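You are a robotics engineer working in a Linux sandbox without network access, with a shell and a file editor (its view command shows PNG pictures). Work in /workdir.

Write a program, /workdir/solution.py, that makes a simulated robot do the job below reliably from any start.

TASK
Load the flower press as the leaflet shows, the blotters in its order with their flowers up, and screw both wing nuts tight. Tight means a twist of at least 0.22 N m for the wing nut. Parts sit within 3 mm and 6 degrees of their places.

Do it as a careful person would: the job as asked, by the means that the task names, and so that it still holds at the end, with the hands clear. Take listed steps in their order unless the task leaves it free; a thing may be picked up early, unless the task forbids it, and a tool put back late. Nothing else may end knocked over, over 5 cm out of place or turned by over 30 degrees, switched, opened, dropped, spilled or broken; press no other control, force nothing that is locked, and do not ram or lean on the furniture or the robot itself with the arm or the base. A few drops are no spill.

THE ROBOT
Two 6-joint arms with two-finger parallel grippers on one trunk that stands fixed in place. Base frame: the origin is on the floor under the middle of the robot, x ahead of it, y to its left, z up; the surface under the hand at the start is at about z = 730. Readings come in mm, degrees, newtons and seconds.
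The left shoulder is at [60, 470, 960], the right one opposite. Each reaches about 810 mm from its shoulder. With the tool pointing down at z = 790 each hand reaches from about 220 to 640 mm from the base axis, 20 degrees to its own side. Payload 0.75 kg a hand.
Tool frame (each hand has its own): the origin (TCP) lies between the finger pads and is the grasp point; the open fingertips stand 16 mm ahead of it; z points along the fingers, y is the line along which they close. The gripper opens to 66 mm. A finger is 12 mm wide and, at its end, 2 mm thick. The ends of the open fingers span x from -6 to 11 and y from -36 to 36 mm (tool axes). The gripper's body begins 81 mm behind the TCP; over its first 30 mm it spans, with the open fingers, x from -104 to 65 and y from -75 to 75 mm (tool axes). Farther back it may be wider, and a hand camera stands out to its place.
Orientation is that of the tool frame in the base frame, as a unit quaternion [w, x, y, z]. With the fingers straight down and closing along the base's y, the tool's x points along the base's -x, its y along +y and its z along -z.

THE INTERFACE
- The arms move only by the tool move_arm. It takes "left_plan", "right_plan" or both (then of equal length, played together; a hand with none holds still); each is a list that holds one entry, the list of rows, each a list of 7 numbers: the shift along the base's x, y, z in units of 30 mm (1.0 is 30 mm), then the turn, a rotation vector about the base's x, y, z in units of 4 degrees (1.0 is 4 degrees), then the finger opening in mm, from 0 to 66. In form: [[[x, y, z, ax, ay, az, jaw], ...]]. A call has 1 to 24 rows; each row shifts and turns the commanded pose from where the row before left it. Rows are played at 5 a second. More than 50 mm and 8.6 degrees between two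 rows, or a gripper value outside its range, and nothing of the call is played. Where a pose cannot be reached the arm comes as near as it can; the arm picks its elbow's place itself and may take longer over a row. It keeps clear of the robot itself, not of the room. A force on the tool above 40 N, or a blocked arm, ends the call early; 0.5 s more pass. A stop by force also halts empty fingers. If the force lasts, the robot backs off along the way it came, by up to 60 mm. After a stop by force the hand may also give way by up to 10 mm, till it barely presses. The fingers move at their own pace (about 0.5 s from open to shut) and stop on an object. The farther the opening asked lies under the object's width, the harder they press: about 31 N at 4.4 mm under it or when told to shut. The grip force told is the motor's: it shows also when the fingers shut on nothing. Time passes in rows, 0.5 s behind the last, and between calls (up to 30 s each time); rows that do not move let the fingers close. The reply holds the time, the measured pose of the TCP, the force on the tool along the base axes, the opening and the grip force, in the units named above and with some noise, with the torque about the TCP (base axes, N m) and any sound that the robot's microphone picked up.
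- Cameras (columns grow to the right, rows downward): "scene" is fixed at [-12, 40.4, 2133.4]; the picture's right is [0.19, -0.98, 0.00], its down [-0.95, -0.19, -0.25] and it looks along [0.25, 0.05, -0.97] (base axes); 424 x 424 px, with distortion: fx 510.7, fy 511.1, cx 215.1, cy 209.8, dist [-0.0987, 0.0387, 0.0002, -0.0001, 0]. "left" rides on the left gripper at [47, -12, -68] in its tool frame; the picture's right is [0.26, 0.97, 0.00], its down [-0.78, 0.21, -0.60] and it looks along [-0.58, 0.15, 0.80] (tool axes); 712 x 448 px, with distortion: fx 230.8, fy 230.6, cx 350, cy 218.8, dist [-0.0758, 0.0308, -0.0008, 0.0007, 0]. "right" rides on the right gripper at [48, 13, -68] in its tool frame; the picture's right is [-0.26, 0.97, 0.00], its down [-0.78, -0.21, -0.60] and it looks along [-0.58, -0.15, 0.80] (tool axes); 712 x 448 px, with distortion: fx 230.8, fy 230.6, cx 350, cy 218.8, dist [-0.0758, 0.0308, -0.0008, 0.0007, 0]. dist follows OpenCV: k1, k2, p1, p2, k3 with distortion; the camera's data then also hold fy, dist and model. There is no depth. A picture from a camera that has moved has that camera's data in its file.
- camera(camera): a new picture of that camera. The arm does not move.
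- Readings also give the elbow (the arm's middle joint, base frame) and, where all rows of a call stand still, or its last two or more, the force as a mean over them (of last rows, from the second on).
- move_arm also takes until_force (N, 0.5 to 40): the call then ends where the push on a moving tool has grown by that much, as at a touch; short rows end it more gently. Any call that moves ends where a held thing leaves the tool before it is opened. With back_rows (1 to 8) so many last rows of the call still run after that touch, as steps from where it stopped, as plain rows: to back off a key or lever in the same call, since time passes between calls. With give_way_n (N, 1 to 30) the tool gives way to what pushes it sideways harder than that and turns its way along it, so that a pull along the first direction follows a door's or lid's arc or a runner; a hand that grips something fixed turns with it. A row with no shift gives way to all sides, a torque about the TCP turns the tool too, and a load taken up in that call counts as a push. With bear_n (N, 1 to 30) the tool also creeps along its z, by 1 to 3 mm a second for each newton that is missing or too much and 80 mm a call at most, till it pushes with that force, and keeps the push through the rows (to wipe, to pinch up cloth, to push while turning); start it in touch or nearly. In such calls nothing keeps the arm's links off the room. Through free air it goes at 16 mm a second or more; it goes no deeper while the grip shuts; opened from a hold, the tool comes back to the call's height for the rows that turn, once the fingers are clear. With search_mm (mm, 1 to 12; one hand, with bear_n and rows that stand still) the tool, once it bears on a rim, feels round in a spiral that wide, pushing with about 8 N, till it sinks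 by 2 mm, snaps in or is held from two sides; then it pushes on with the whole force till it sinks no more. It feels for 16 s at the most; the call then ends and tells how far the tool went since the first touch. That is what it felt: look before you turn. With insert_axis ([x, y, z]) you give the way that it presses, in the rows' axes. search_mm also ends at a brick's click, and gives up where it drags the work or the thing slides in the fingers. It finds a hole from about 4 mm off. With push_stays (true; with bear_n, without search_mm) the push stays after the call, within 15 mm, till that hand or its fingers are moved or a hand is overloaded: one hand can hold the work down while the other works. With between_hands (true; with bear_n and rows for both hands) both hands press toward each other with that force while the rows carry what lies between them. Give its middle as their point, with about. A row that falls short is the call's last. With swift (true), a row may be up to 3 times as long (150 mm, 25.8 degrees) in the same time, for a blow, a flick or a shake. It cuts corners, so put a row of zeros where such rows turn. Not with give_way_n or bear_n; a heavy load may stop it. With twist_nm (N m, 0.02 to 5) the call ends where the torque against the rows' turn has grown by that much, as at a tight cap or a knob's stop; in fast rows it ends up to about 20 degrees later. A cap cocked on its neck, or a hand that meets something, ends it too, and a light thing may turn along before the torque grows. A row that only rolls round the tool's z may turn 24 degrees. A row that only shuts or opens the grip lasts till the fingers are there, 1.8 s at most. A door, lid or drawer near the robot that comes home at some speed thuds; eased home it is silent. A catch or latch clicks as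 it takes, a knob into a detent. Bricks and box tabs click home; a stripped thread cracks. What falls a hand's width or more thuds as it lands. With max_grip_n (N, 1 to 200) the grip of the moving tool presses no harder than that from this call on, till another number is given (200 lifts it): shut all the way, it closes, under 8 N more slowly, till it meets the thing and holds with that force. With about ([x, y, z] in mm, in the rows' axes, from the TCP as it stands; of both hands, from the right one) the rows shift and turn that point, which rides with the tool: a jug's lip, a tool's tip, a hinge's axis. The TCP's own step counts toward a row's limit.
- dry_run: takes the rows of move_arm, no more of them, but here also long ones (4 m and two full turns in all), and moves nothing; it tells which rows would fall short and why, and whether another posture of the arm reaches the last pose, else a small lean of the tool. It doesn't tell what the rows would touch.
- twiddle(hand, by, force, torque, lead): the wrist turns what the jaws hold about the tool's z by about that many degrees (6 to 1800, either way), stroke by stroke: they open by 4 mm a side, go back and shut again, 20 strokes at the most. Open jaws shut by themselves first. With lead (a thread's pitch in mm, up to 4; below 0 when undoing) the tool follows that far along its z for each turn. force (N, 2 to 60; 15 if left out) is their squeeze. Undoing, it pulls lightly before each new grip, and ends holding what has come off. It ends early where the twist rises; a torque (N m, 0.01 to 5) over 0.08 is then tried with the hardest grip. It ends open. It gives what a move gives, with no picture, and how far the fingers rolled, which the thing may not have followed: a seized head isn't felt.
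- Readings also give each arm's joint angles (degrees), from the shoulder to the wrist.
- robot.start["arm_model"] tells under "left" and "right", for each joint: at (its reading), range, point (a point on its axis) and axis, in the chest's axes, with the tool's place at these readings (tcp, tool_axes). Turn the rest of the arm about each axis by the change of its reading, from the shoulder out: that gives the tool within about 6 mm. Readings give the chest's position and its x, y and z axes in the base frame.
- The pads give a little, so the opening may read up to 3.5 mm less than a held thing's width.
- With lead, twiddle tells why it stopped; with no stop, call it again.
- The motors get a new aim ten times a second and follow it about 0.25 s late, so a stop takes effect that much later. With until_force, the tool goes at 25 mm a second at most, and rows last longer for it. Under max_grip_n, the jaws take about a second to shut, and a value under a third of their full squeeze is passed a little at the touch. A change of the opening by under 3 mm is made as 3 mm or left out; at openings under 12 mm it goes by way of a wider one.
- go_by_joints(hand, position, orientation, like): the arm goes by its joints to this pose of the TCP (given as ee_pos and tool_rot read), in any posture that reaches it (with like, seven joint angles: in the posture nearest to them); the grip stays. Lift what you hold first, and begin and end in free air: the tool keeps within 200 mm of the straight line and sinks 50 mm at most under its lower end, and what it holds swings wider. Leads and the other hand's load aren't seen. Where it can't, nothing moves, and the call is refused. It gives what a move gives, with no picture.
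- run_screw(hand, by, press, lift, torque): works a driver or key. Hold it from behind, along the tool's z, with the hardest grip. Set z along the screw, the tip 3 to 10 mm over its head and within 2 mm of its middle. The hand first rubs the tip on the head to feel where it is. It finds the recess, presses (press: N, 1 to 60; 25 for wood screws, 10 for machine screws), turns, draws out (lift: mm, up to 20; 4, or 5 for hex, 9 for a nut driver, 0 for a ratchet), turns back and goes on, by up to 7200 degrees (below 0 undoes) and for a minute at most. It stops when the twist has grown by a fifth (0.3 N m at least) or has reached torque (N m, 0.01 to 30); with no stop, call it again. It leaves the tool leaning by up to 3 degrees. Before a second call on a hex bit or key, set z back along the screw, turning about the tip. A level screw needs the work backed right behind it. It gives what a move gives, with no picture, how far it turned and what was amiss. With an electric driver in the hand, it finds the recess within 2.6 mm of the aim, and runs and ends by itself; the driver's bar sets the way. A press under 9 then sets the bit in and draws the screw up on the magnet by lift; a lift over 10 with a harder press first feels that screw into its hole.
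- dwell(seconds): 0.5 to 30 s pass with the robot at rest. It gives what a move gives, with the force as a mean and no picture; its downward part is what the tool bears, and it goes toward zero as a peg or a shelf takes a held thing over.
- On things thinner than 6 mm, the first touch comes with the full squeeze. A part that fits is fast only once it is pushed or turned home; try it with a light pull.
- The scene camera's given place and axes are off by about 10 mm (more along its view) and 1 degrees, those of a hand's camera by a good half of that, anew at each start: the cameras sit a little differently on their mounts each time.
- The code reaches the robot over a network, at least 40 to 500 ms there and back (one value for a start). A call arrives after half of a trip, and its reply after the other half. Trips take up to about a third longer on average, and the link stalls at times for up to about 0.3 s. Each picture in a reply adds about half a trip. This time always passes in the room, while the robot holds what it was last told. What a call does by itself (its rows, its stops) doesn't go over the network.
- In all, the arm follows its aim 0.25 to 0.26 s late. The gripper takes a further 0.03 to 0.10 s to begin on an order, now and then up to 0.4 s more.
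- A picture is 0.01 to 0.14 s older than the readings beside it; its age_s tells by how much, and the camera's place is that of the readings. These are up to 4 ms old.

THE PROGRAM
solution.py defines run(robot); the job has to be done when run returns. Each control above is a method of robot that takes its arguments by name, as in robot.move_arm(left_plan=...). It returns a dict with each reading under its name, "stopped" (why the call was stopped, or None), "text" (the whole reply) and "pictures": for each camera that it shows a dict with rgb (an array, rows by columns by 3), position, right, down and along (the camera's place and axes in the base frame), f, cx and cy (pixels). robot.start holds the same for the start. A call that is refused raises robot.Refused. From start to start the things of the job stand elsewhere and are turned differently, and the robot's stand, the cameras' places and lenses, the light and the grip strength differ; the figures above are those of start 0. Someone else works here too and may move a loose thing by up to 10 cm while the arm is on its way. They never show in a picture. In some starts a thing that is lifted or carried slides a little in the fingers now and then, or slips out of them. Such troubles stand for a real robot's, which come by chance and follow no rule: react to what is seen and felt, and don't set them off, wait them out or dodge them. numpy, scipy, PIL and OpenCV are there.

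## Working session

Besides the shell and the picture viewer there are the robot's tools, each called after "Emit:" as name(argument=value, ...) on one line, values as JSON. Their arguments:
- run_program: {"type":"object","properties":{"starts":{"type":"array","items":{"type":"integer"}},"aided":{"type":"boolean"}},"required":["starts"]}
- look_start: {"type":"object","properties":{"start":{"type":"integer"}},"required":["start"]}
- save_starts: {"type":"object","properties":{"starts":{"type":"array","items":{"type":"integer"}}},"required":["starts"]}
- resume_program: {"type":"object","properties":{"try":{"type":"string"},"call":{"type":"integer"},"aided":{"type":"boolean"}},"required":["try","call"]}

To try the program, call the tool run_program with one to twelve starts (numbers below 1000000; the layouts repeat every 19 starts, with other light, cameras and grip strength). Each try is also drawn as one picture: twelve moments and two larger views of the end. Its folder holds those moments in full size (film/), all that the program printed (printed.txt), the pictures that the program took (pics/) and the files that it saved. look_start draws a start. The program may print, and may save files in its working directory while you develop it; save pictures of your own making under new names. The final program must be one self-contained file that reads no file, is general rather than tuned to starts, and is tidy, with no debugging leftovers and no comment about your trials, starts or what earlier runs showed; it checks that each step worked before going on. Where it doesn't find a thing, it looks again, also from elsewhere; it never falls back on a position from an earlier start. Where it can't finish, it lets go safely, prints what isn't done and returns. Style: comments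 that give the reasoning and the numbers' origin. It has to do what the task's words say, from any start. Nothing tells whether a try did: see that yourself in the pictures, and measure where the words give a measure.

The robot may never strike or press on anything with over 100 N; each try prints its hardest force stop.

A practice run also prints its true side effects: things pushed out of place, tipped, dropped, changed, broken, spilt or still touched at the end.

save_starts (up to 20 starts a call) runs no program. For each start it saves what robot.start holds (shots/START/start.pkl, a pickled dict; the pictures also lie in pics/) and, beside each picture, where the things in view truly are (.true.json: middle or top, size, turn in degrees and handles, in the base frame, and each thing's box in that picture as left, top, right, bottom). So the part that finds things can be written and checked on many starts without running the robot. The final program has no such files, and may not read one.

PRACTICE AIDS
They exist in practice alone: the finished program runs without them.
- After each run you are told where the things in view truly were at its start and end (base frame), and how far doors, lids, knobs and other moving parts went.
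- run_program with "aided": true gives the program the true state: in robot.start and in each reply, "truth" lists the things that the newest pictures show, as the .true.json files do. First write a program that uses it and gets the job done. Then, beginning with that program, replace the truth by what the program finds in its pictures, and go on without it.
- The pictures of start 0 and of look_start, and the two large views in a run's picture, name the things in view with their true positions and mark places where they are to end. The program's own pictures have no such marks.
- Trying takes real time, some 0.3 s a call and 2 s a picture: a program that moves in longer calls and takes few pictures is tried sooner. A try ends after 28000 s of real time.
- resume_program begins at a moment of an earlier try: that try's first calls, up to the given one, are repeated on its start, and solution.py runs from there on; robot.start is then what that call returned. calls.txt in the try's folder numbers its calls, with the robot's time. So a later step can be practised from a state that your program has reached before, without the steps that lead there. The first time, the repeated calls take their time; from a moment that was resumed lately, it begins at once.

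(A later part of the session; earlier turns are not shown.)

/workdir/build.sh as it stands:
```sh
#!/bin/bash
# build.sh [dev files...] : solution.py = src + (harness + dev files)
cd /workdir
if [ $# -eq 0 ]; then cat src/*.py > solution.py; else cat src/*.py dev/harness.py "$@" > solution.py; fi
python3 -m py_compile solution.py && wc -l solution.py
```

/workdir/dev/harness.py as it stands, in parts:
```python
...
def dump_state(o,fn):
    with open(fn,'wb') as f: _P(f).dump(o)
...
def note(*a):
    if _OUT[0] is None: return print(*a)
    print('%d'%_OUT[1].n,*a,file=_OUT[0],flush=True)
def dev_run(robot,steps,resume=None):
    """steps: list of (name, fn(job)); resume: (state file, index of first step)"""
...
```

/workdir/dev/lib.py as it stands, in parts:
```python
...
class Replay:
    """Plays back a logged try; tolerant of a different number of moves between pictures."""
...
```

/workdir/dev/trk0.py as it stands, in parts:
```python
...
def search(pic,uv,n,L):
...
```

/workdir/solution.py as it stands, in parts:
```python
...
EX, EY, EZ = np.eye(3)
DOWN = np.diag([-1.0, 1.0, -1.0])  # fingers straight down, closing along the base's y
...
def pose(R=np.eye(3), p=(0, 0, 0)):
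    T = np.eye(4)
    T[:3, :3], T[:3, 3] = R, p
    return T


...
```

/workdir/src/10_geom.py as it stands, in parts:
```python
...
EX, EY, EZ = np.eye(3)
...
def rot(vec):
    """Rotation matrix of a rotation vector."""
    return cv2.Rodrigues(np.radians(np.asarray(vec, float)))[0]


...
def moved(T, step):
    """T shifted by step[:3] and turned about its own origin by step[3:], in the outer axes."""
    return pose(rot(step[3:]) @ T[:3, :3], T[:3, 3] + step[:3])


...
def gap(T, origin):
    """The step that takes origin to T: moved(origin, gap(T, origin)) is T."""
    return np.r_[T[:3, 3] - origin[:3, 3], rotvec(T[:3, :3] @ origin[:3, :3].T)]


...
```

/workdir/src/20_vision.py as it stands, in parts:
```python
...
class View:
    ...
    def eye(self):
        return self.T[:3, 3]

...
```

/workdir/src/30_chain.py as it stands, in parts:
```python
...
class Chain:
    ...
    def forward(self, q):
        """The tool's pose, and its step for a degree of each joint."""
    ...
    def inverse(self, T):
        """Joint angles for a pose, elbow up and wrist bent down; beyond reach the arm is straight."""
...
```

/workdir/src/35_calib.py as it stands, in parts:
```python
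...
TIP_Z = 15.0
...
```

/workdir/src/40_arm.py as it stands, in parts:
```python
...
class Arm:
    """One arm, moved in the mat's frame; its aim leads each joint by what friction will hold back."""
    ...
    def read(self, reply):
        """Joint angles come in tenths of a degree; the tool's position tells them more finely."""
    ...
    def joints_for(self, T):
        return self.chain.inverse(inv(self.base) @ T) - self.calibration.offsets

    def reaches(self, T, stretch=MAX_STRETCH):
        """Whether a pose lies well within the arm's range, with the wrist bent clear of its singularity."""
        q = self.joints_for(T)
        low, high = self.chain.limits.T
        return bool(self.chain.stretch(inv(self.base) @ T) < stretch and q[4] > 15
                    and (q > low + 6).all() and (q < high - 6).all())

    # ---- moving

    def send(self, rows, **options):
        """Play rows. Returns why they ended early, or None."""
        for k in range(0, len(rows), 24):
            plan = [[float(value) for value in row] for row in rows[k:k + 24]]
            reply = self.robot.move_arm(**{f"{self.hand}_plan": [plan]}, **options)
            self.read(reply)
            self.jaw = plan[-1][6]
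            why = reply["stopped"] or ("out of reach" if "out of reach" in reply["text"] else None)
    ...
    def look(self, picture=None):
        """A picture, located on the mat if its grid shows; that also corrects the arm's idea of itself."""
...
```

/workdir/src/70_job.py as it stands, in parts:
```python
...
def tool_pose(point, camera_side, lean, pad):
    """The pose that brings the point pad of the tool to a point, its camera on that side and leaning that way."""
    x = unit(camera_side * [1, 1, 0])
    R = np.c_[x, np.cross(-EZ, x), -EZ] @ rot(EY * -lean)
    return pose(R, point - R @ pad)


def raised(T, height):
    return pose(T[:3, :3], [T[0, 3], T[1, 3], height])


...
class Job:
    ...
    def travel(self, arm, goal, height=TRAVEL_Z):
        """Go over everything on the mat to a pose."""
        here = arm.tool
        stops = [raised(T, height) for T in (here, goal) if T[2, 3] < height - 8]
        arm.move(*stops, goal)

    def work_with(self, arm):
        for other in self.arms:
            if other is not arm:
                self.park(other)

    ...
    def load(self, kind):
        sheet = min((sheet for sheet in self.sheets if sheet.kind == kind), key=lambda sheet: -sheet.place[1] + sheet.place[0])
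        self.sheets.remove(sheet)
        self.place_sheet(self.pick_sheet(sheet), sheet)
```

View /workdir/runs/011_start17/film.png

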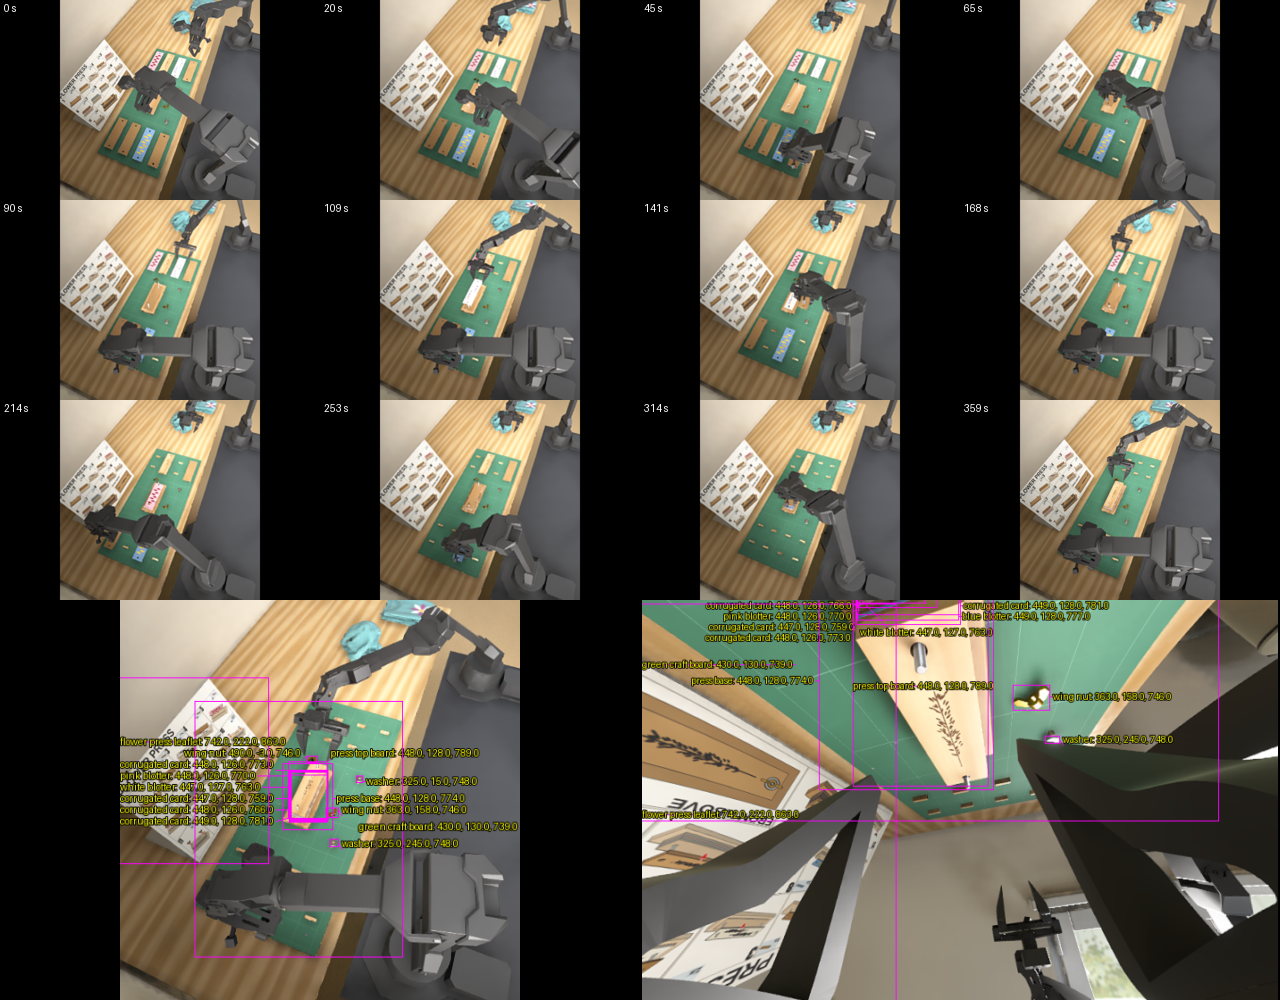

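```bash
cd /workdir; cat > tmp/t21.py <<'E'
exec(open('/workdir/dev/lib.py').read())
d=sys.argv[1];hand=sys.argv[2];lo,hi=int(sys.argv[3]),int(sys.argv[4])
R=Replay(d);a=Arm(R,hand,np.eye(4));cmd=a.command.copy();pa=a.chain.inverse(cmd)
for i,(n,k,r) in enumerate(R.log):
    if n=='move_arm' and hand+'_plan' in k:
        rows=k[hand+'_plan'][0]
        for row in rows: cmd=moved(cmd,np.r_[np.array(row[:3])*30,np.array(row[3:6])*4])
        q0=a.q;a.read(r);aim=a.chain.inverse(cmd)
        if lo<=i+1<=hi: print(i+1,len(rows),'daim',aim-pa,'dq',a.q-q0,'lag',aim-a.q,'F',r[hand+'_contact_force'])
        pa=aim
E
python3 tmp/t21.py runs/011_start1 left 19 56; python3 tmp/t21.py runs/011_start1 right 60 102;python3 tmp/t21.py runs/011_start1 left 103 131
```

```text
20 11 daim [ 16.03  -9.86  37.12  -7.8  -27.59  18.18] dq [ 15.75 -11.96  37.11  -7.13 -26.56  16.9 ] lag [ 0.28  1.07  0.8  -0.82 -2.44  1.19] F [0.6, -0.9, 2.0]
22 5 daim [ -0.27  12.26   1.91  -1.25 -13.83   1.51] dq [  0.08  11.7    2.56  -1.51 -14.43   2.1 ] lag [-0.07  1.63  0.15 -0.56 -1.84  0.6 ] F [1.1, 0.0, 1.5]
23 1 daim [ 0.19  0.27 -0.93 -0.12  0.5  -0.54] dq [-0.03  0.54 -0.46  0.13  0.4  -1.  ] lag [ 0.15  1.36 -0.32 -0.81 -1.75  1.06] F [-2.7, 1.9, 0.1]
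25 3 daim [-0.62  6.02  0.03  0.32 -5.8   0.07] dq [-0.27  5.42 -0.08  0.28 -4.99  0.1 ] lag [-0.2   1.96 -0.21 -0.77 -2.56  1.03] F [-1.4, 0.6, 1.4]
26 1 daim [-0.1   0.38 -0.62 -0.21 -0.15  0.25] dq [-0.07  0.53 -0.54  0.11 -0.21  0.2 ] lag [-0.24  1.81 -0.29 -1.08 -2.49  1.07] F [-0.7, 0.8, 2.3]
27 1 daim [ 0.28 -0.12  0.68 -0.24  0.27 -0.29] dq [-0.2   0.06 -0.05  0.5  -0.19 -1.4 ] lag [ 0.24  1.63  0.43 -1.83 -2.03  2.18] F [0.4, -1.0, 0.6]
28 1 daim [-0.09 -0.44  0.18  0.16  0.3   0.46] dq [ 0.03 -0.07  0.05  0.01  0.39  0.7 ] lag [ 0.12  1.25  0.56 -1.68 -2.12  1.94] F [-0.2, 0.3, -0.5]
29 1 daim [ 0.3   0.63  0.01 -0.45 -0.33 -0.2 ] dq [-0.01 -0.    0.01 -0.    0.01  0.1 ] lag [ 0.42  1.89  0.56 -2.13 -2.46  1.65] F [0.3, 0.0, -1.2]
30 1 daim [ 0.07  0.02  0.07 -0.1  -0.03 -0.16] dq [ 0.01 -0.    0.01  0.    0.   -0.  ] lag [ 0.48  1.91  0.62 -2.23 -2.49  1.48] F [1.0, -1.2, -0.4]
31 1 daim [ 0.02  0.01  0.06 -0.07 -0.03 -0.05] dq [-0.01 -0.    0.01 -0.    0.01 -0.  ] lag [ 0.51  1.92  0.66 -2.3  -2.53  1.43] F [1.5, -1.1, -0.2]
32 1 daim [ 0.02  0.02  0.06 -0.06 -0.03 -0.04] dq [-0.01 -0.    0.01 -0.    0.01 -0.  ] lag [ 0.54  1.94  0.7  -2.36 -2.57  1.39] F [1.0, -0.8, 0.3]
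33 1 daim [ 0.02  0.02  0.05 -0.06 -0.03 -0.04] dq [-0.01  0.01 -0.03 -0.    0.08  0.  ] lag [ 0.57  1.96  0.78 -2.42 -2.69  1.35] F [1.3, -0.6, -0.7]
34 1 daim [0. 0. 0. 0. 0. 0.] dq [-0.01  0.03  0.13  0.1  -0.09 -0.2 ] lag [ 0.58  1.93  0.66 -2.51 -2.6   1.55] F [0.6, -0.2, 0.1]
35 6 daim [ -0.2  -19.    -3.69   1.78  21.33  -1.41] dq [ -0.   -17.54  -3.72   0.1   20.67   0.3 ] lag [ 0.38  0.47  0.69 -0.84 -1.94 -0.15] F [-0.4, -0.1, -3.4]
37 12 daim [ 26.76  38.53 -56.97   1.14  21.26  25.17] dq [ 26.69  38.51 -56.41   0.19  20.14  26.1 ] lag [ 0.46  0.49  0.13  0.11 -0.82 -1.08] F [-1.8, 3.7, 0.4]
39 8 daim [ -8.15   9.41 -15.75   0.87   5.97  -9.13] dq [ -7.81   9.76 -16.82   0.9    6.36  -8.7 ] lag [ 0.12  0.15  1.2   0.08 -1.21 -1.51] F [1.0, -1.2, 0.9]
41 1 daim [ 0.2  -1.7   0.64 -0.25 -0.2  -0.26] dq [ 0.02  0.03  0.12 -0.09 -0.1  -0.4 ] lag [ 0.29 -1.59  1.73 -0.08 -1.31 -1.37] F [3.0, -3.9, -1.0]
42 1 daim [-0.12 -0.12 -0.03  0.37 -0.19  0.2 ] dq [ 0.   -0.03  0.03  0.2   0.04 -0.2 ] lag [ 0.16 -1.68  1.67  0.08 -1.54 -0.97] F [3.7, -4.5, -2.0]
43 1 daim [-0.11 -0.04 -0.15 -0.02 -0.1   0.26] dq [-0.24 -0.05  0.26  0.28 -0.41  0.2 ] lag [ 0.29 -1.68  1.26 -0.22 -1.22 -0.9 ] F [3.9, -5.7, -2.0]
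44 1 daim [ 0.43 -0.12 -0.07 -0.32 -0.22 -0.3 ] dq [ 0.42  0.03 -0.02 -0.39 -0.03  0.1 ] lag [ 0.3  -1.83  1.21 -0.14 -1.41 -1.3 ] F [2.4, -2.0, -2.9]
45 1 daim [-0.4  -0.09  0.14 -0.02 -0.05 -0.01] dq [-0.23 -0.12  0.03 -0.01  0.03 -0.1 ] lag [ 0.12 -1.8   1.32 -0.15 -1.5  -1.21] F [2.3, -3.0, -1.6]
46 1 daim [ 0.23 -0.04 -0.05  0.18 -0.06  0.12] dq [ 0.04 -0.37  0.18 -0.09 -0.43  0.  ] lag [ 0.31 -1.47  1.09  0.12 -1.12 -1.08] F [4.3, -5.7, -1.3]
47 1 daim [-0.03  1.76  0.32  0.16 -0.12  0.09] dq [-0.02 -0.03  0.59  0.39 -0.29 -0.  ] lag [ 0.3   0.32  0.81 -0.12 -0.95 -1.  ] F [1.0, -0.8, 1.2]
48 1 daim [-0.13 -0.17 -0.46 -0.28 -0.29 -0.09] dq [-0.01 -0.   -0.05 -0.1  -0.16 -0.  ] lag [ 0.18  0.15  0.4  -0.29 -1.08 -1.09] F [-2.7, 4.0, 0.5]
49 1 daim [ 0.09 -0.31 -0.03 -0.09  0.23  0.06] dq [-0.02  0.02 -0.13 -0.01  0.07  0.  ] lag [ 0.3  -0.18  0.5  -0.37 -0.91 -1.02] F [-3.0, 4.1, -0.4]
50 6 daim [-0.06  1.35  0.31  0.2  -0.1  -0.12] dq [-0.02  1.15 -0.06  0.03  0.01 -0.1 ] lag [ 0.25  0.02  0.87 -0.2  -1.02 -1.04] F [-2.5, 4.0, 0.6]
52 9 daim [ 0.27  4.3   1.46 -0.65 -6.06  0.58] dq [ 0.14  3.89  1.34 -0.52 -5.6   0.4 ] lag [ 0.39  0.42  0.99 -0.32 -1.48 -0.86] F [-0.2, 1.1, 5.7]
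54 1 daim [0. 0. 0. 0. 0. 0.] dq [-0.24 -0.05 -0.01 -0.18 -0.43  0.2 ] lag [ 0.63  0.47  1.   -0.14 -1.05 -1.06] F [-0.7, 2.5, 6.6]
55 7 daim [ -0.2  -10.33  -4.82   0.26  12.79  -0.54] dq [ 0.13 -7.92 -4.76  0.18 12.74 -0.6 ] lag [ 0.3  -1.94  0.95 -0.06 -1.   -0.99] F [0.0, -1.1, -2.1]
60 5 daim [ 0.46  8.38  0.46 -0.92 -9.35  1.01] dq [ 0.5   8.23  1.03 -0.7  -9.26  0.7 ] lag [ 0.35  1.1   0.24 -0.71 -2.24  1.27] F [-1.8, 0.3, 2.1]
61 1 daim [-0.41  0.08 -0.74  0.37 -0.13  0.11] dq [ 0.02  0.11 -0.33 -0.09 -0.32  0.6 ] lag [-0.07  1.07 -0.17 -0.25 -2.05  0.78] F [-2.6, -0.5, 2.5]
63 3 daim [ 0.34  3.8   0.84  0.32 -4.02 -0.65] dq [ 0.02  3.61  0.2   0.81 -4.11 -1.  ] lag [ 0.25  1.25  0.48 -0.74 -1.96  1.13] F [-0.1, 0.6, 1.4]
64 1 daim [-0.54  0.1   0.1  -0.32  0.43  0.43] dq [-0.44  0.21  0.05 -0.01  0.17 -0.1 ] lag [ 0.16  1.14  0.52 -1.04 -1.7   1.66] F [0.2, 1.5, 1.6]
65 1 daim [0. 0. 0. 0. 0. 0.] dq [-0.07 -0.03  0.08 -0.49  0.25  0.6 ] lag [ 0.22  1.17  0.44 -0.55 -1.95  1.06] F [0.2, 0.9, 1.1]
66 6 daim [  0.03 -13.94  -2.8   -0.53  15.42   1.02] dq [  0.1 -12.4  -2.4  -0.8  15.1   1.7] lag [ 0.16 -0.36  0.04 -0.28 -1.64  0.38] F [0.3, -0.6, -4.0]
68 12 daim [ 29.21  31.08 -51.15   1.36  21.18  27.14] dq [ 29.    30.47 -50.92   1.1   20.56  26.7 ] lag [ 0.36  0.24 -0.18 -0.03 -1.02  0.83] F [-3.5, -4.4, -0.2]
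70 9 daim [ -7.68  11.33 -19.52   0.32   8.37  -7.41] dq [ -7.32  12.09 -20.74   0.29   9.42  -7.  ] lag [ 0.   -0.52  1.04  0.   -2.06  0.41] F [-3.3, -5.1, 0.2]
72 3 daim [-0.56 -2.48  0.46  1.   -0.98 -0.75] dq [-0.51 -0.78  0.04  0.9  -1.38 -0.5 ] lag [-0.05 -2.22  1.46  0.11 -1.67  0.16] F [5.6, 7.6, -1.4]
73 3 daim [-0.2  -0.15  1.53  0.5  -0.35 -0.45] dq [-0.29 -0.53  2.13  0.7  -0.81 -0.6 ] lag [ 0.05 -1.83  0.86 -0.09 -1.21  0.31] F [3.3, 4.4, -1.1]
74 1 daim [-0.06 -0.3   0.17  0.23 -0.76 -0.24] dq [ 0.01 -0.07 -0.03  0.1  -0.4  -0.1 ] lag [-0.02 -2.07  1.06  0.04 -1.58  0.17] F [4.4, 8.0, -2.0]
75 1 daim [-0.04 -0.1   0.22  0.07 -0.25 -0.1 ] dq [-0.   -0.04  0.01 -0.   -0.02  0.  ] lag [-0.07 -2.13  1.27  0.11 -1.81  0.07] F [4.0, 5.7, -2.2]
76 1 daim [-0.03 -0.05  0.11  0.04 -0.15 -0.07] dq [-0.03 -0.11  0.27  0.19 -0.52 -0.2 ] lag [-0.08 -2.07  1.11 -0.04 -1.44  0.2 ] F [5.5, 7.2, -2.7]
77 1 daim [-0.05 -0.14  0.31 -0.07 -0.27 -0.05] dq [-0.09 -0.11  0.17  0.   -0.03 -0.1 ] lag [-0.03 -2.1   1.25 -0.1  -1.68  0.24] F [5.9, 7.3, -1.2]
78 1 daim [ 0.23 -0.06  0.13  0.07 -0.14  0.23] dq [-0.07 -0.08  0.22  0.01 -0.19  0.  ] lag [ 0.27 -2.09  1.16 -0.04 -1.63  0.47] F [5.5, 7.4, -1.3]
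79 1 daim [ 0.34 -0.08  0.17 -0.02 -0.18 -0.02] dq [ 0.37 -0.2   0.22 -0.01 -0.18 -0.  ] lag [ 0.23 -1.97  1.11 -0.06 -1.63  0.46] F [5.9, 7.8, -2.0]
80 1 daim [-0.48  0.96  0.18 -0.21 -0.2   0.18] dq [-0.12 -0.03  0.33 -0.01 -0.26  0.2 ] lag [-0.12 -0.97  0.97 -0.25 -1.58  0.43] F [3.5, 4.1, -0.2]
81 1 daim [-0.07 -1.06  0.05 -0.08 -0.22 -0.39] dq [-0.23 -0.   -0.01  0.02 -0.01 -0.2 ] lag [ 0.03 -2.03  1.03 -0.35 -1.79  0.24] F [0.6, 1.6, -2.8]
82 1 daim [ 0.31  0.16  0.01  0.11 -0.06  0.21] dq [-0.   -0.03 -0.01 -0.    0.    0.1 ] lag [ 0.35 -1.84  1.06 -0.24 -1.85  0.35] F [1.0, 0.8, -1.7]
83 1 daim [ 0.06  0.36  0.05 -0.07 -0.06 -0.23] dq [ 0.05 -0.03  0.02 -0.02 -0.21 -0.2 ] lag [ 0.36 -1.45  1.08 -0.29 -1.7   0.32] F [3.6, 4.4, -0.7]
84 6 daim [-0.17  1.92 -0.26  0.13  0.19  0.03] dq [-0.01  0.44  0.09 -0.   -0.28 -0.  ] lag [ 0.21  0.03  0.73 -0.16 -1.23  0.36] F [0.5, 0.3, 1.8]
86 4 daim [-0.06 -2.71  0.37  0.02 -0.5  -0.03] dq [ 0.01 -0.62  0.15  0.11 -0.33  0.1 ] lag [ 0.14 -2.06  0.94 -0.25 -1.4   0.23] F [4.0, 3.8, -2.1]
88 1 daim [ 0.27  0.88  0.54 -0.28  0.14  0.3 ] dq [ 0.02 -0.03  0.24 -0.29  0.31 -0.1 ] lag [ 0.38 -1.15  1.23 -0.23 -1.56  0.63] F [1.8, 1.2, -0.6]
89 1 daim [ 0.05 -0.72 -0.39  0.04 -0.31  0.11] dq [ 0.12  0.01 -0.04  0.01 -0.04  0.2 ] lag [ 0.32 -1.89  0.89 -0.2  -1.84  0.54] F [-1.3, -0.5, -2.3]
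90 5 daim [-0.13  1.6  -0.02  0.07  0.22 -0.14] dq [ 0.05 -0.03  0.13  0.08 -0.16 -0.  ] lag [ 0.14 -0.26  0.74 -0.21 -1.46  0.4 ] F [-1.1, -1.4, 1.1]
92 4 daim [-0.01 -3.07  0.4   0.14 -0.3  -0.1 ] dq [ 0.   -1.07 -0.1   0.    0.09  0.  ] lag [ 0.14 -2.25  1.24 -0.07 -1.85  0.31] F [4.6, 6.3, -1.8]
94 3 daim [-0.22  1.94  0.7  -0.22 -0.9  -0.43] dq [-0.08 -0.18  0.74  0.01 -1.12 -0.5 ] lag [-0.   -0.13  1.2  -0.3  -1.62  0.38] F [0.3, -0.3, 1.1]
95 3 daim [-0.05  0.81  0.33  0.15 -0.31  0.13] dq [-0.04  0.57  0.74 -0.01 -0.59 -0.1 ] lag [-0.01  0.11  0.79 -0.14 -1.35  0.61] F [0.5, 0.3, 2.2]
96 6 daim [ 0.16  0.84 -0.03 -0.01 -0.09 -0.04] dq [ 0.05  1.08  0.06  0.12 -0.13  0.  ] lag [ 0.1  -0.13  0.71 -0.26 -1.31  0.57] F [-2.6, -3.2, 0.9]
98 9 daim [-0.41  3.59  1.81  0.79 -5.72 -0.83] dq [-0.24  3.17  1.48  0.58 -5.11 -0.8 ] lag [-0.07  0.29  1.04 -0.06 -1.91  0.54] F [1.0, 0.8, 13.4]
100 1 daim [0. 0. 0. 0. 0. 0.] dq [-0.17 -0.12  0.2   0.01 -0.39 -0.  ] lag [ 0.1   0.42  0.84 -0.07 -1.53  0.54] F [2.5, 2.8, -0.8]
101 7 daim [ 0.07 -9.09 -5.37 -0.45 12.33  0.87] dq [ 0.01 -6.07 -5.93 -0.3  12.66  1.  ] lag [ 0.16 -2.6   1.4  -0.22 -1.86  0.41] F [0.7, 1.1, -2.9]
104 10 daim [ 11.63  30.99 -11.79  -0.09 -16.22  11.22] dq [ 11.6   29.49 -11.2   -0.2  -15.85  10.9 ] lag [-0.09  0.63  1.38 -0.47 -1.78 -1.11] F [0.8, -0.8, 1.4]
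106 5 daim [ 0.11  6.57  1.31 -0.2  -8.33  0.67] dq [-0.07  6.48  1.55 -0.09 -8.56  0.3 ] lag [ 0.08  0.72  1.14 -0.58 -1.55 -0.75] F [0.9, -0.2, 2.1]
108 3 daim [ 0.39  3.16  0.29 -0.1  -3.9   0.31] dq [ 0.23  3.13  0.22  0.11 -3.4   0.3 ] lag [ 0.24  0.75  1.2  -0.79 -2.05 -0.74] F [0.7, -0.4, 1.4]
109 1 daim [-0.33  0.09 -0.75 -0.24 -0.06 -0.21] dq [-0.05 -0.03  0.09 -0.12 -0.7  -0.4 ] lag [-0.04  0.87  0.37 -0.92 -1.42 -0.55] F [-3.0, 0.3, 0.6]
110 1 daim [0. 0. 0. 0. 0. 0.] dq [-0.07  0.02 -0.1   0.01  0.09  0.  ] lag [ 0.03  0.86  0.47 -0.93 -1.51 -0.55] F [-2.4, 0.8, 1.3]
111 6 daim [  0.27 -12.14  -2.67   0.25  13.06  -0.04] dq [  0.08 -10.24  -3.22   0.29  12.9   -0.1 ] lag [ 0.22 -1.05  1.03 -0.97 -1.36 -0.49] F [1.1, -0.1, -3.6]
113 13 daim [ 40.07  15.   -22.64  -0.78   9.98  41.55] dq [ 39.76  13.69 -22.1   -1.61   9.51  41.8 ] lag [ 0.53  0.26  0.48 -0.14 -0.88 -0.74] F [-2.4, 3.3, 0.3]
115 8 daim [ -8.29  10.61 -16.53   1.86   6.28  -9.01] dq [ -7.97  10.92 -17.48   1.81   6.9   -8.7 ] lag [ 0.21 -0.05  1.43 -0.09 -1.5  -1.05] F [0.1, 0.7, 0.8]
117 1 daim [-0.13 -1.12  0.1   0.08 -0.21 -0.23] dq [-0.03 -0.01  0.26 -0.01 -0.43 -0.1 ] lag [ 0.11 -1.17  1.28  0.   -1.28 -1.18] F [3.4, -3.4, -0.8]
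118 1 daim [-0.06 -0.15 -0.27  0.16 -0.25 -0.08] dq [-0.29  0.02 -0.08  0.31  0.   -0.3 ] lag [ 0.33 -1.34  1.09 -0.14 -1.53 -0.96] F [-0.1, -0.6, -1.5]
119 1 daim [ 0.28 -0.02  0.08  0.04 -0.01 -0.08] dq [ 0.17 -0.01 -0.02  0.02 -0.21  0.2 ] lag [ 0.44 -1.35  1.2  -0.13 -1.33 -1.24] F [1.2, -2.2, -0.8]
120 1 daim [-0.26 -0.07  0.34 -0.16  0.16 -0.16] dq [-0.04 -0.02  0.04 -0.01  0.29  0.  ] lag [ 0.23 -1.4   1.5  -0.27 -1.47 -1.4 ] F [-0.5, 0.6, -1.2]
121 1 daim [ 0.11  0.32 -0.42 -0.03 -0.22 -0.08] dq [ 0.02 -0.   -0.09 -0.09  0.01 -0.4 ] lag [ 0.32 -1.08  1.17 -0.21 -1.7  -1.08] F [-1.8, 3.0, -0.9]
122 1 daim [-0.14  0.41  0.15  0.24 -0.02  0.18] dq [-0.04 -0.04  0.07  0.08 -0.61  0.1 ] lag [ 0.22 -0.63  1.25 -0.05 -1.11 -1.  ] F [-0.6, 0.2, -0.4]
123 1 daim [ 0.1  -0.81  0.39 -0.11  0.19  0.02] dq [-0.07  0.    0.02  0.01  0.22 -0.  ] lag [ 0.39 -1.44  1.62 -0.17 -1.13 -0.98] F [3.8, -3.5, -0.2]
124 1 daim [ 0.23  0.09 -0.09  0.03  0.02 -0.01] dq [ 0.14 -0.03  0.12 -0.02  0.03  0.2 ] lag [ 0.48 -1.32  1.41 -0.12 -1.14 -1.19] F [2.2, -2.8, -1.4]
125 5 daim [-0.09  2.6  -0.17 -0.02 -0.12  0.02] dq [-0.01  1.08  0.12 -0.   -0.26  0.  ] lag [ 0.41  0.19  1.12 -0.13 -1.   -1.17] F [0.1, -0.3, 2.2]
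127 9 daim [-0.24  3.91  1.57  0.15 -5.75 -0.36] dq [-0.08  3.18  1.11 -0.09 -4.68 -0.  ] lag [ 0.25  0.92  1.58  0.11 -2.07 -1.53] F [-4.2, 5.7, 14.5]
129 1 daim [0. 0. 0. 0. 0. 0.] dq [ 0.1   0.54  0.42  0.   -1.   -0.1 ] lag [ 0.15  0.38  1.17  0.11 -1.07 -1.43] F [-0.4, -0.2, 7.7]
130 7 daim [ 0.44 -9.96 -4.56 -0.34 12.51  0.53] dq [ 0.15 -7.47 -4.9   0.02 12.78 -0.1 ] lag [ 0.45 -2.11  1.51 -0.24 -1.33 -0.8 ] F [1.1, -0.3, -0.9]
```

```bash
cd /workdir; tail -3 runs/011_start1/calls.txt | cut -c1-200; ls runs/011_start1/*.pkl; cat > dev/exp6.py <<'E'
def closeups(j):
    arm=j.arms[0];j.work_with(arm);views=[]
    for name,P in (('n0',(-153,30,7)),('w0',(-105,115,10)),('n1',(90,10,7))):
        P=np.array(P,float)
        for yaw in ((0,90,180,270) if name=='n0' else (0,90) if name=='w0' else (90,270)):
            side=rot(EZ*yaw)@EX
            T=tool_pose(P+side*(-30)+EZ*(22 if name!='n1' else 40),side,0,np.array([0,0,TIP_Z]))
            if not arm.reaches(T): note('skip',name,yaw);continue
            j.travel(arm,T);v=j.look(arm);note(name,yaw,v.locked);views.append((name,yaw,v))
    dump_state(views,'views.pkl')
def run(robot):
    steps=[None]*9+[('close',closeups)]
    dev_run(robot,steps,'/workdir/runs/011_start1/s08_board.pkl')
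E
./build.sh dev/exp6.py
```

```text
298 433.0 s move_arm
299 435.0 s move_arm
300 435.4 s camera
runs/011_start1/log.pkl
runs/011_start1/s00_begin.pkl
runs/011_start1/s01_card.pkl
runs/011_start1/s02_white.pkl
runs/011_start1/s03_card.pkl
runs/011_start1/s04_pink.pkl
runs/011_start1/s05_card.pkl
runs/011_start1/s06_blue.pkl
runs/011_start1/s07_card.pkl
runs/011_start1/s08_board.pkl
1234 solution.py
```

Emit:
resume_program(try="011_start1", call=300)

```text
start 1: the program ran to its end; ended at 445 s after 2 calls; force stops 0; side effects: none; picture: runs/012_start1/film.png
truly, at the start (base frame, mm): corrugated card middle [256.0, 310.0, 751.0], turned -90.0 degrees; white blotter middle [339.0, -250.0, 751.0], turned -90.0 degrees; corrugated card middle [422.0, 310.0, 751.0], turned -90.0 degrees; pink blotter middle [504.0, -250.0, 751.0], turned -90.0 degrees; corrugated card middle [256.0, -250.0, 751.0], turned -90.0 degrees; blue blotter middle [339.0, 310.0, 751.0], turned -90.0 degrees; corrugated card middle [505.0, 310.0, 751.0], turned -90.0 degrees; press top board middle [422.0, -250.0, 755.0], turned -90.0 degrees; washer middle [275.0, 145.0, 748.0], turned -90.0 degrees; washer middle [275.0, -85.0, 748.0], turned -90.0 degrees; wing nut middle [229.0, 60.0, 746.0], turned 161.0 degrees; wing nut middle [472.0, 39.0, 746.0], turned 166.0 degrees; press base middle [400.0, 30.0, 774.0], turned -90.0 degrees; green craft board middle [380.0, 30.0, 739.0], turned -90.0 degrees; flower press leaflet middle [701.0, -51.0, 863.0], turned -94.0 degrees
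truly, at the end (base frame, mm): corrugated card middle [400.0, 30.0, 759.0], turned -88.0 degrees; white blotter middle [398.0, 28.0, 763.0], turned -88.0 degrees; corrugated card middle [398.0, 31.0, 766.0], turned -88.0 degrees; pink blotter middle [398.0, 29.0, 770.0], turned -88.0 degrees; corrugated card middle [399.0, 29.0, 781.0], turned -88.0 degrees; blue blotter middle [399.0, 30.0, 777.0], turned -88.0 degrees; corrugated card middle [399.0, 30.0, 773.0], turned -88.0 degrees; press top board middle [400.0, 29.0, 789.0], turned -88.0 degrees; washer middle [275.0, 145.0, 748.0], turned -90.0 degrees; washer middle [275.0, -85.0, 748.0], turned -90.0 degrees; wing nut middle [227.0, 60.0, 746.0], turned 161.0 degrees; wing nut middle [470.0, 40.0, 746.0], turned 165.0 degrees; green craft board middle [380.0, 30.0, 739.0], turned -90.0 degrees; press base middle [399.0, 30.0, 774.0], turned -88.0 degrees; teal painting shirt middle [472.0, -729.0, 762.0], its own corners (two of the hem, then the upper outer ends) [[551.0, -725.0, 731.0], [479.0, -733.0, 731.0], [423.0, -631.0, 731.0], [527.0, -806.0, 731.0]], the middle of its top edge [388.0, -707.0, 735.0], 20% lying open
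close: Trouble('the left arm was stopped: out of reach')
```

```bash
cd /workdir; cat runs/012_start1/out.txt | cut -c1-400; python3 - <<'E'
import pickle
D=pickle.load(open('/workdir/runs/012_start1/log.pkl','rb'))
for n,k,r in D['log']: print(n,{a:(len(b[0]) if 'plan' in a else b) for a,b in k.items()}); print(r['text'])
E
```

```text
300 ===== close t=0
  [302 move_arm] left hand out of reach, approached as far as the arm can: row 22 (row 22: the arm would meet the robot's body; short by 13.0 mm and 0.0 degrees)
Traceback (most recent call last):
  File "solution.py", line 1216, in dev_run
    note('=====',name,'t=%.0f'%robot.t);fn(job);job._next=i+1;job._n=robot.n
                                        ~~^^^^^
  File "solution.py", line 1230, in closeups
    j.travel(arm,T);v=j.look(arm);note(name,yaw,v.locked);views.append((name,yaw,v))
    ~~~~~~~~^^^^^^^
  File "solution.py", line 1008, in travel
    arm.move(*stops, goal)
    ~~~~~~~~^^^^^^^^^^^^^^
  File "solution.py", line 744, in move
    self.follow(path[1:], jaw, free)
    ~~~~~~~~~~~^^^^^^^^^^^^^^^^^^^^^
  File "solution.py", line 727, in follow
    raise Trouble(f"the {self.hand} arm was stopped: {why}")
<run_path>.Trouble: the left arm was stopped: out of reach
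move_arm {'right_plan': 16}
time: 439.7
left_ee_pos: [339.6, 452.8, 955.5]
left_tool_rot: [-0.021, 0.72, 0.692, 0.037]
left_contact_force: [-0.4, -0.2, -0.3]
left_ft_torque: [0.0, -0.01, 0.03]
left_opening: 65.6
left_grip_force: 0.0
left_joint angles: [7.0, -11.5, 0.0, 123.3, -5.3, 67.5, -83.2]
left_elbow: [57.8, 470.0, 1266.0]
right_ee_pos: [341.7, -387.6, 957.9]
right_tool_rot: [0.019, -0.698, 0.716, -0.012]
right_contact_force: [3.2, 1.6, 0.0]
right_ft_torque: [0.0, -0.1, -0.02]
right_opening: 65.9
right_grip_force: 0.0
right_joint angles: [16.4, -10.3, 0.0, 121.5, -0.2, 66.3, -72.2]
right_elbow: [64.9, -469.0, 1266.0]
right joints allow a turn about the tool's z of: [240.0, -100.0]
chest position: [-0.1, 0.1, 960.0]
chest axes: [[1.0, 0.0, 0.0], [0.0, 1.0, 0.0], [0.0, 0.0, 1.0]]
move_arm {'left_plan': 23}
time: 445.1
left_ee_pos: [203.5, 67.5, 800.6]
left_tool_rot: [-0.025, 0.999, -0.03, 0.029]
left_contact_force: [-0.3, -1.2, 2.3]
left_ft_torque: [0.13, 0.02, -0.01]
left_opening: 65.6
left_grip_force: 0.1
left_joint angles: [72.3, 29.9, 0.0, 99.6, -5.2, 52.2, -107.9]
left_elbow: [120.9, 278.1, 1190.1]
left hand out of reach, approached as far as the arm can: row 22 (row 22: the arm would meet the robot's body; short by 13.0 mm and 0.0 degrees)
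right_ee_pos: [340.4, -388.5, 957.5]
right_tool_rot: [0.018, -0.698, 0.716, -0.011]
right_contact_force: [3.2, 2.0, 0.1]
right_ft_torque: [0.02, -0.04, 0.01]
right_opening: 65.9
right_grip_force: 0.0
right_joint angles: [16.3, -10.4, 0.0, 121.7, -0.2, 66.3, -72.2]
right_elbow: [63.8, -469.0, 1266.2]
left joints allow a turn about the tool's z of: [0.0, 0.0]
chest position: [-0.1, 0.1, 960.0]
chest axes: [[1.0, 0.0, 0.0], [0.0, 1.0, 0.0], [0.0, 0.0, 1.0]]
```

```bash
cd /workdir; python3 - <<'E'
def sub(fn,a,b):
    s=open(fn).read(); assert a in s,(fn,a); open(fn,'w').write(s.replace(a,b))
sub('src/40_arm.py','''    # ---- moving
''','''    def clears(self, *poses):
        """Whether the robot would let the tool go through these poses, as it keeps clear of its own body."""
        rows, last = [], self.command
        for T in poses:
            target = self.chain.forward(self.joints_for(T))[0]
            step, last = gap(target, last), target
            rows.append([*map(float, step[:3] / 30), *map(float, step[3:] / 4), self.jaw])
        self.dry = self.robot.dry_run(**{f"{self.hand}_plan": [rows]}) #DEV
        return "short" not in self.dry["text"]

    # ---- moving
''')
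E
cat > dev/exp6.py <<'E'
def closeups(j):
    arm=j.arms[0];j.work_with(arm);views=[]
    for name,P in (('n0',(-153,30,7)),('w0',(-105,115,10)),('n1',(90,10,7))):
        P=np.array(P,float)
        for yaw in ((0,90,180,270) if name=='n0' else (0,90) if name=='w0' else (90,270)):
            side=rot(EZ*yaw)@EX
            T=tool_pose(P+side*(-25)+EZ*(22 if name!='n1' else 40),side,0,np.array([0,0,TIP_Z]))
            ok=arm.clears(raised(T,130),T);note(name,yaw,ok,arm.dry)
            if not arm.reaches(T) or not ok: note('skip',name,yaw);continue
            try: j.travel(arm,T)
            except Trouble as e: note(e)
            v=j.look(arm);note(name,yaw,v.locked);views.append((name,yaw,v))
    dump_state(views,'views.pkl')
def run(robot):
    steps=[None]*9+[('close',closeups)]
    dev_run(robot,steps,'/workdir/runs/011_start1/s08_board.pkl')
E
./build.sh dev/exp6.py
```

```text
1247 solution.py
```

Emit:
resume_program(try="011_start1", call=300)

```text
start 1: the program ran to its end; ended at 461 s after 16 calls; force stops 0; side effects: none; picture: runs/013_start1/film.png
truly, at the start (base frame, mm): corrugated card middle [256.0, 310.0, 751.0], turned -90.0 degrees; white blotter middle [339.0, -250.0, 751.0], turned -90.0 degrees; corrugated card middle [422.0, 310.0, 751.0], turned -90.0 degrees; pink blotter middle [504.0, -250.0, 751.0], turned -90.0 degrees; corrugated card middle [256.0, -250.0, 751.0], turned -90.0 degrees; blue blotter middle [339.0, 310.0, 751.0], turned -90.0 degrees; corrugated card middle [505.0, 310.0, 751.0], turned -90.0 degrees; press top board middle [422.0, -250.0, 755.0], turned -90.0 degrees; washer middle [275.0, 145.0, 748.0], turned -90.0 degrees; washer middle [275.0, -85.0, 748.0], turned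 -90.0 degrees; wing nut middle [229.0, 60.0, 746.0], turned 161.0 degrees; wing nut middle [472.0, 39.0, 746.0], turned 166.0 degrees; press base middle [400.0, 30.0, 774.0], turned -90.0 degrees; green craft board middle [380.0, 30.0, 739.0], turned -90.0 degrees; flower press leaflet middle [701.0, -51.0, 863.0], turned -94.0 degrees
truly, at the end (base frame, mm): corrugated card middle [400.0, 30.0, 759.0], turned -88.0 degrees; white blotter middle [398.0, 28.0, 763.0], turned -88.0 degrees; corrugated card middle [398.0, 31.0, 766.0], turned -88.0 degrees; pink blotter middle [398.0, 29.0, 770.0], turned -88.0 degrees; corrugated card middle [399.0, 29.0, 781.0], turned -88.0 degrees; blue blotter middle [399.0, 30.0, 777.0], turned -88.0 degrees; corrugated card middle [399.0, 30.0, 773.0], turned -88.0 degrees; press top board middle [400.0, 29.0, 789.0], turned -88.0 degrees; washer middle [275.0, 145.0, 748.0], turned -90.0 degrees; washer middle [275.0, -85.0, 748.0], turned -90.0 degrees; wing nut middle [227.0, 60.0, 746.0], turned 161.0 degrees; wing nut middle [470.0, 40.0, 746.0], turned 165.0 degrees; green craft board middle [380.0, 30.0, 739.0], turned -90.0 degrees; press base middle [399.0, 30.0, 774.0], turned -88.0 degrees; teal painting shirt middle [472.0, -729.0, 762.0], its own corners (two of the hem, then the upper outer ends) [[551.0, -725.0, 731.0], [479.0, -733.0, 731.0], [423.0, -631.0, 731.0], [527.0, -806.0, 731.0]], the middle of its top edge [388.0, -707.0, 735.0], 20% lying open
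done
```

```bash
cd /workdir; cat runs/013_start1/out.txt | cut -c1-700
```

```text
300 ===== close t=0
302 n0 0 True {'stopped': None, 'text': 'every row is in reach', 'every row is in reach': '', 'pictures': {}}
  [303 move_arm] left hand out of reach, approached as far as the arm can: row 23 (row 23: the arm would meet the robot's body; short by 9.0 mm and 0.0 degrees)
303 the left arm was stopped: out of reach
304 n0 0 True
305 n0 90 False {'stopped': None, 'text': "left hand would fall short: row 2 (row 2: the arm would meet the robot's body; short by 36.0 mm and 0.0 degrees; no clear posture reaches the last pose from here; it does with the tool turned by [1.0, 15.0, 1.0] degrees about the base axes)", 'left hand would fall short': "row 2 (row 2: the arm would meet the robot's body; short by 36.0 mm and 0.0 degrees; no clear posture reaches the last pose from here; it does with the tool turned by [1.0, 15.0, 1.0] degrees about the base axes)", 'pictures': {}}
305 skip n0 90
306 n0 180 False {'stopped': None, 'text': "left hand would fall short: row 1, 2 (row 1: the arm would meet the robot's body; short by 91.0 mm and 179.0 degrees; another posture of the arm reaches the last pose)", 'left hand would fall short': "row 1, 2 (row 1: the arm would meet the robot's body; short by 91.0 mm and 179.0 degrees; another posture of the arm reaches the last pose)", 'pictures': {}}
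306 skip n0 180
307 n0 270 False {'stopped': None, 'text': "left hand would fall short: row 1, 2 (row 1: the arm would meet the robot's body; short by 82.0 mm and 89.0 degrees; no clear posture reaches the last pose from here; it does with the tool turned by [1.0, 15.0, 1.0] degrees about the base axes)", 'left hand would fall short': "row 1, 2 (row 1: the arm would meet the robot's body; short by 82.0 mm and 89.0 degrees; no clear posture reaches the last pose from here; it does with the tool turned by [1.0, 15.0, 1.0] degrees about the base axes)", 'pictures': {}}
307 skip n0 270
308 w0 0 True {'stopped': None, 'text': 'every row is in reach', 'every row is in reach': '', 'pictures': {}}
310 w0 0 True
311 w0 90 True {'stopped': None, 'text': 'every row is in reach', 'every row is in reach': '', 'pictures': {}}
314 w0 90 True
315 n1 90 False {'stopped': None, 'text': 'left hand would fall short: row 1, 2 (row 1: the arm is stretched; short by 4.0 mm and 0.0 degrees; no clear posture reaches the last pose from here; it does with the tool turned by [-11.0, -11.0, -1.0] degrees about the base axes)', 'left hand would fall short': 'row 1, 2 (row 1: the arm is stretched; short by 4.0 mm and 0.0 degrees; no clear posture reaches the last pose from here; it does with the tool turned by [-11.0, -11.0, -1.0] degrees about the base axes)', 'pictures': {}}
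315 skip n1 90
316 n1 270 False {'stopped': None, 'text': 'left hand would fall short: row 1, 2 (row 1: joint 6 at its end (1 is at the shoulder); short by 56.0 mm and 44.0 degrees; another posture of the arm reaches the last pose)', 'left hand would fall short': 'row 1, 2 (row 1: joint 6 at its end (1 is at the shoulder); short by 56.0 mm and 44.0 degrees; another posture of the arm reaches the last pose)', 'pictures': {}}
316 skip n1 270
316 saved after close
```

```bash
cd /workdir; cat > dev/exp7.py <<'E'
import re
def run(robot):
    a=Arm(robot,'left',np.eye(4));out=open('out.txt','w')
    def probe(y,z,yaw,lean,side=0):
        R=rot(EY*lean)@rot(EZ*yaw)@DOWN
        x0=380
        P=[pose(DOWN,[x0,max(y,200),900]),pose(rot(EZ*yaw/2)@DOWN,[x0,max(y,200),900]),pose(R,[x0,max(y,200),900]),pose(R,[x0-30,y,900]),pose(R,[x0-30,y,z]),pose(R,[100,y,z])]
        rows=[];last=a.command
        for T in P:
            s=gap(T,last);last=T;rows.append([*map(float,s[:3]/30),*map(float,s[3:]/4),66])
        t=robot.dry_run(left_plan=[rows])['text']
        m=re.search(r'\(row (\d+): (.*?); short by ([\d.]+)',t)
        if not m: return 'free'
        return '%.0f'%(100+float(m[3])) if m[1]=='6' and 'body' in m[2] else 'r%s:%s'%(m[1],m[2][:12])
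    for y in (0,60,150,250,350):
        for z in (745,800,870):
            print('y',y,'z',z,[probe(y,z,yaw,0) for yaw in (0,45,90,135,180,-45,-90)],file=out,flush=True)
    for lean in (15,30,45,-15):
        for z in (745,800):
            print('lean',lean,'z',z,[probe(100,z,yaw,lean) for yaw in (0,45,90,135,180,-45,-90)],file=out,flush=True)
E
cat src/*.py dev/exp7.py > solution.py
```

```text
(no output)
```

Emit:
run_program(starts=[1])

```text
start 1: the program ran to its end; ended at 53 s after 161 calls; force stops 0; side effects: none; picture: runs/014_start1/film.png
truly, at the start (base frame, mm): corrugated card middle [256.0, 310.0, 751.0], turned -90.0 degrees; white blotter middle [339.0, -250.0, 751.0], turned -90.0 degrees; corrugated card middle [422.0, 310.0, 751.0], turned -90.0 degrees; pink blotter middle [504.0, -250.0, 751.0], turned -90.0 degrees; corrugated card middle [256.0, -250.0, 751.0], turned -90.0 degrees; blue blotter middle [339.0, 310.0, 751.0], turned -90.0 degrees; corrugated card middle [505.0, 310.0, 751.0], turned -90.0 degrees; press top board middle [422.0, -250.0, 755.0], turned -90.0 degrees; washer middle [275.0, 145.0, 748.0], turned -90.0 degrees; washer middle [275.0, -85.0, 748.0], turned -90.0 degrees; wing nut middle [229.0, 60.0, 746.0], turned 161.0 degrees; wing nut middle [472.0, 39.0, 746.0], turned 166.0 degrees; press base middle [400.0, 30.0, 774.0], turned -90.0 degrees; green craft board middle [380.0, 30.0, 739.0], turned -90.0 degrees; flower press leaflet middle [701.0, -51.0, 863.0], turned -94.0 degrees
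truly, at the end (base frame, mm): corrugated card middle [256.0, 310.0, 751.0], turned -90.0 degrees; white blotter middle [339.0, -250.0, 751.0], turned -90.0 degrees; corrugated card middle [422.0, 310.0, 751.0], turned -90.0 degrees; pink blotter middle [504.0, -250.0, 751.0], turned -90.0 degrees; corrugated card middle [256.0, -250.0, 751.0], turned -90.0 degrees; blue blotter middle [339.0, 310.0, 751.0], turned -90.0 degrees; corrugated card middle [505.0, 310.0, 751.0], turned -90.0 degrees; press top board middle [422.0, -250.0, 755.0], turned -90.0 degrees; washer middle [275.0, 145.0, 748.0], turned -90.0 degrees; washer middle [275.0, -85.0, 748.0], turned -90.0 degrees; wing nut middle [229.0, 60.0, 746.0], turned 161.0 degrees; wing nut middle [472.0, 39.0, 746.0], turned 166.0 degrees; press base middle [400.0, 30.0, 774.0], turned -90.0 degrees; green craft board middle [380.0, 30.0, 739.0], turned -90.0 degrees; flower press leaflet middle [701.0, -51.0, 863.0], turned -94.0 degrees
```

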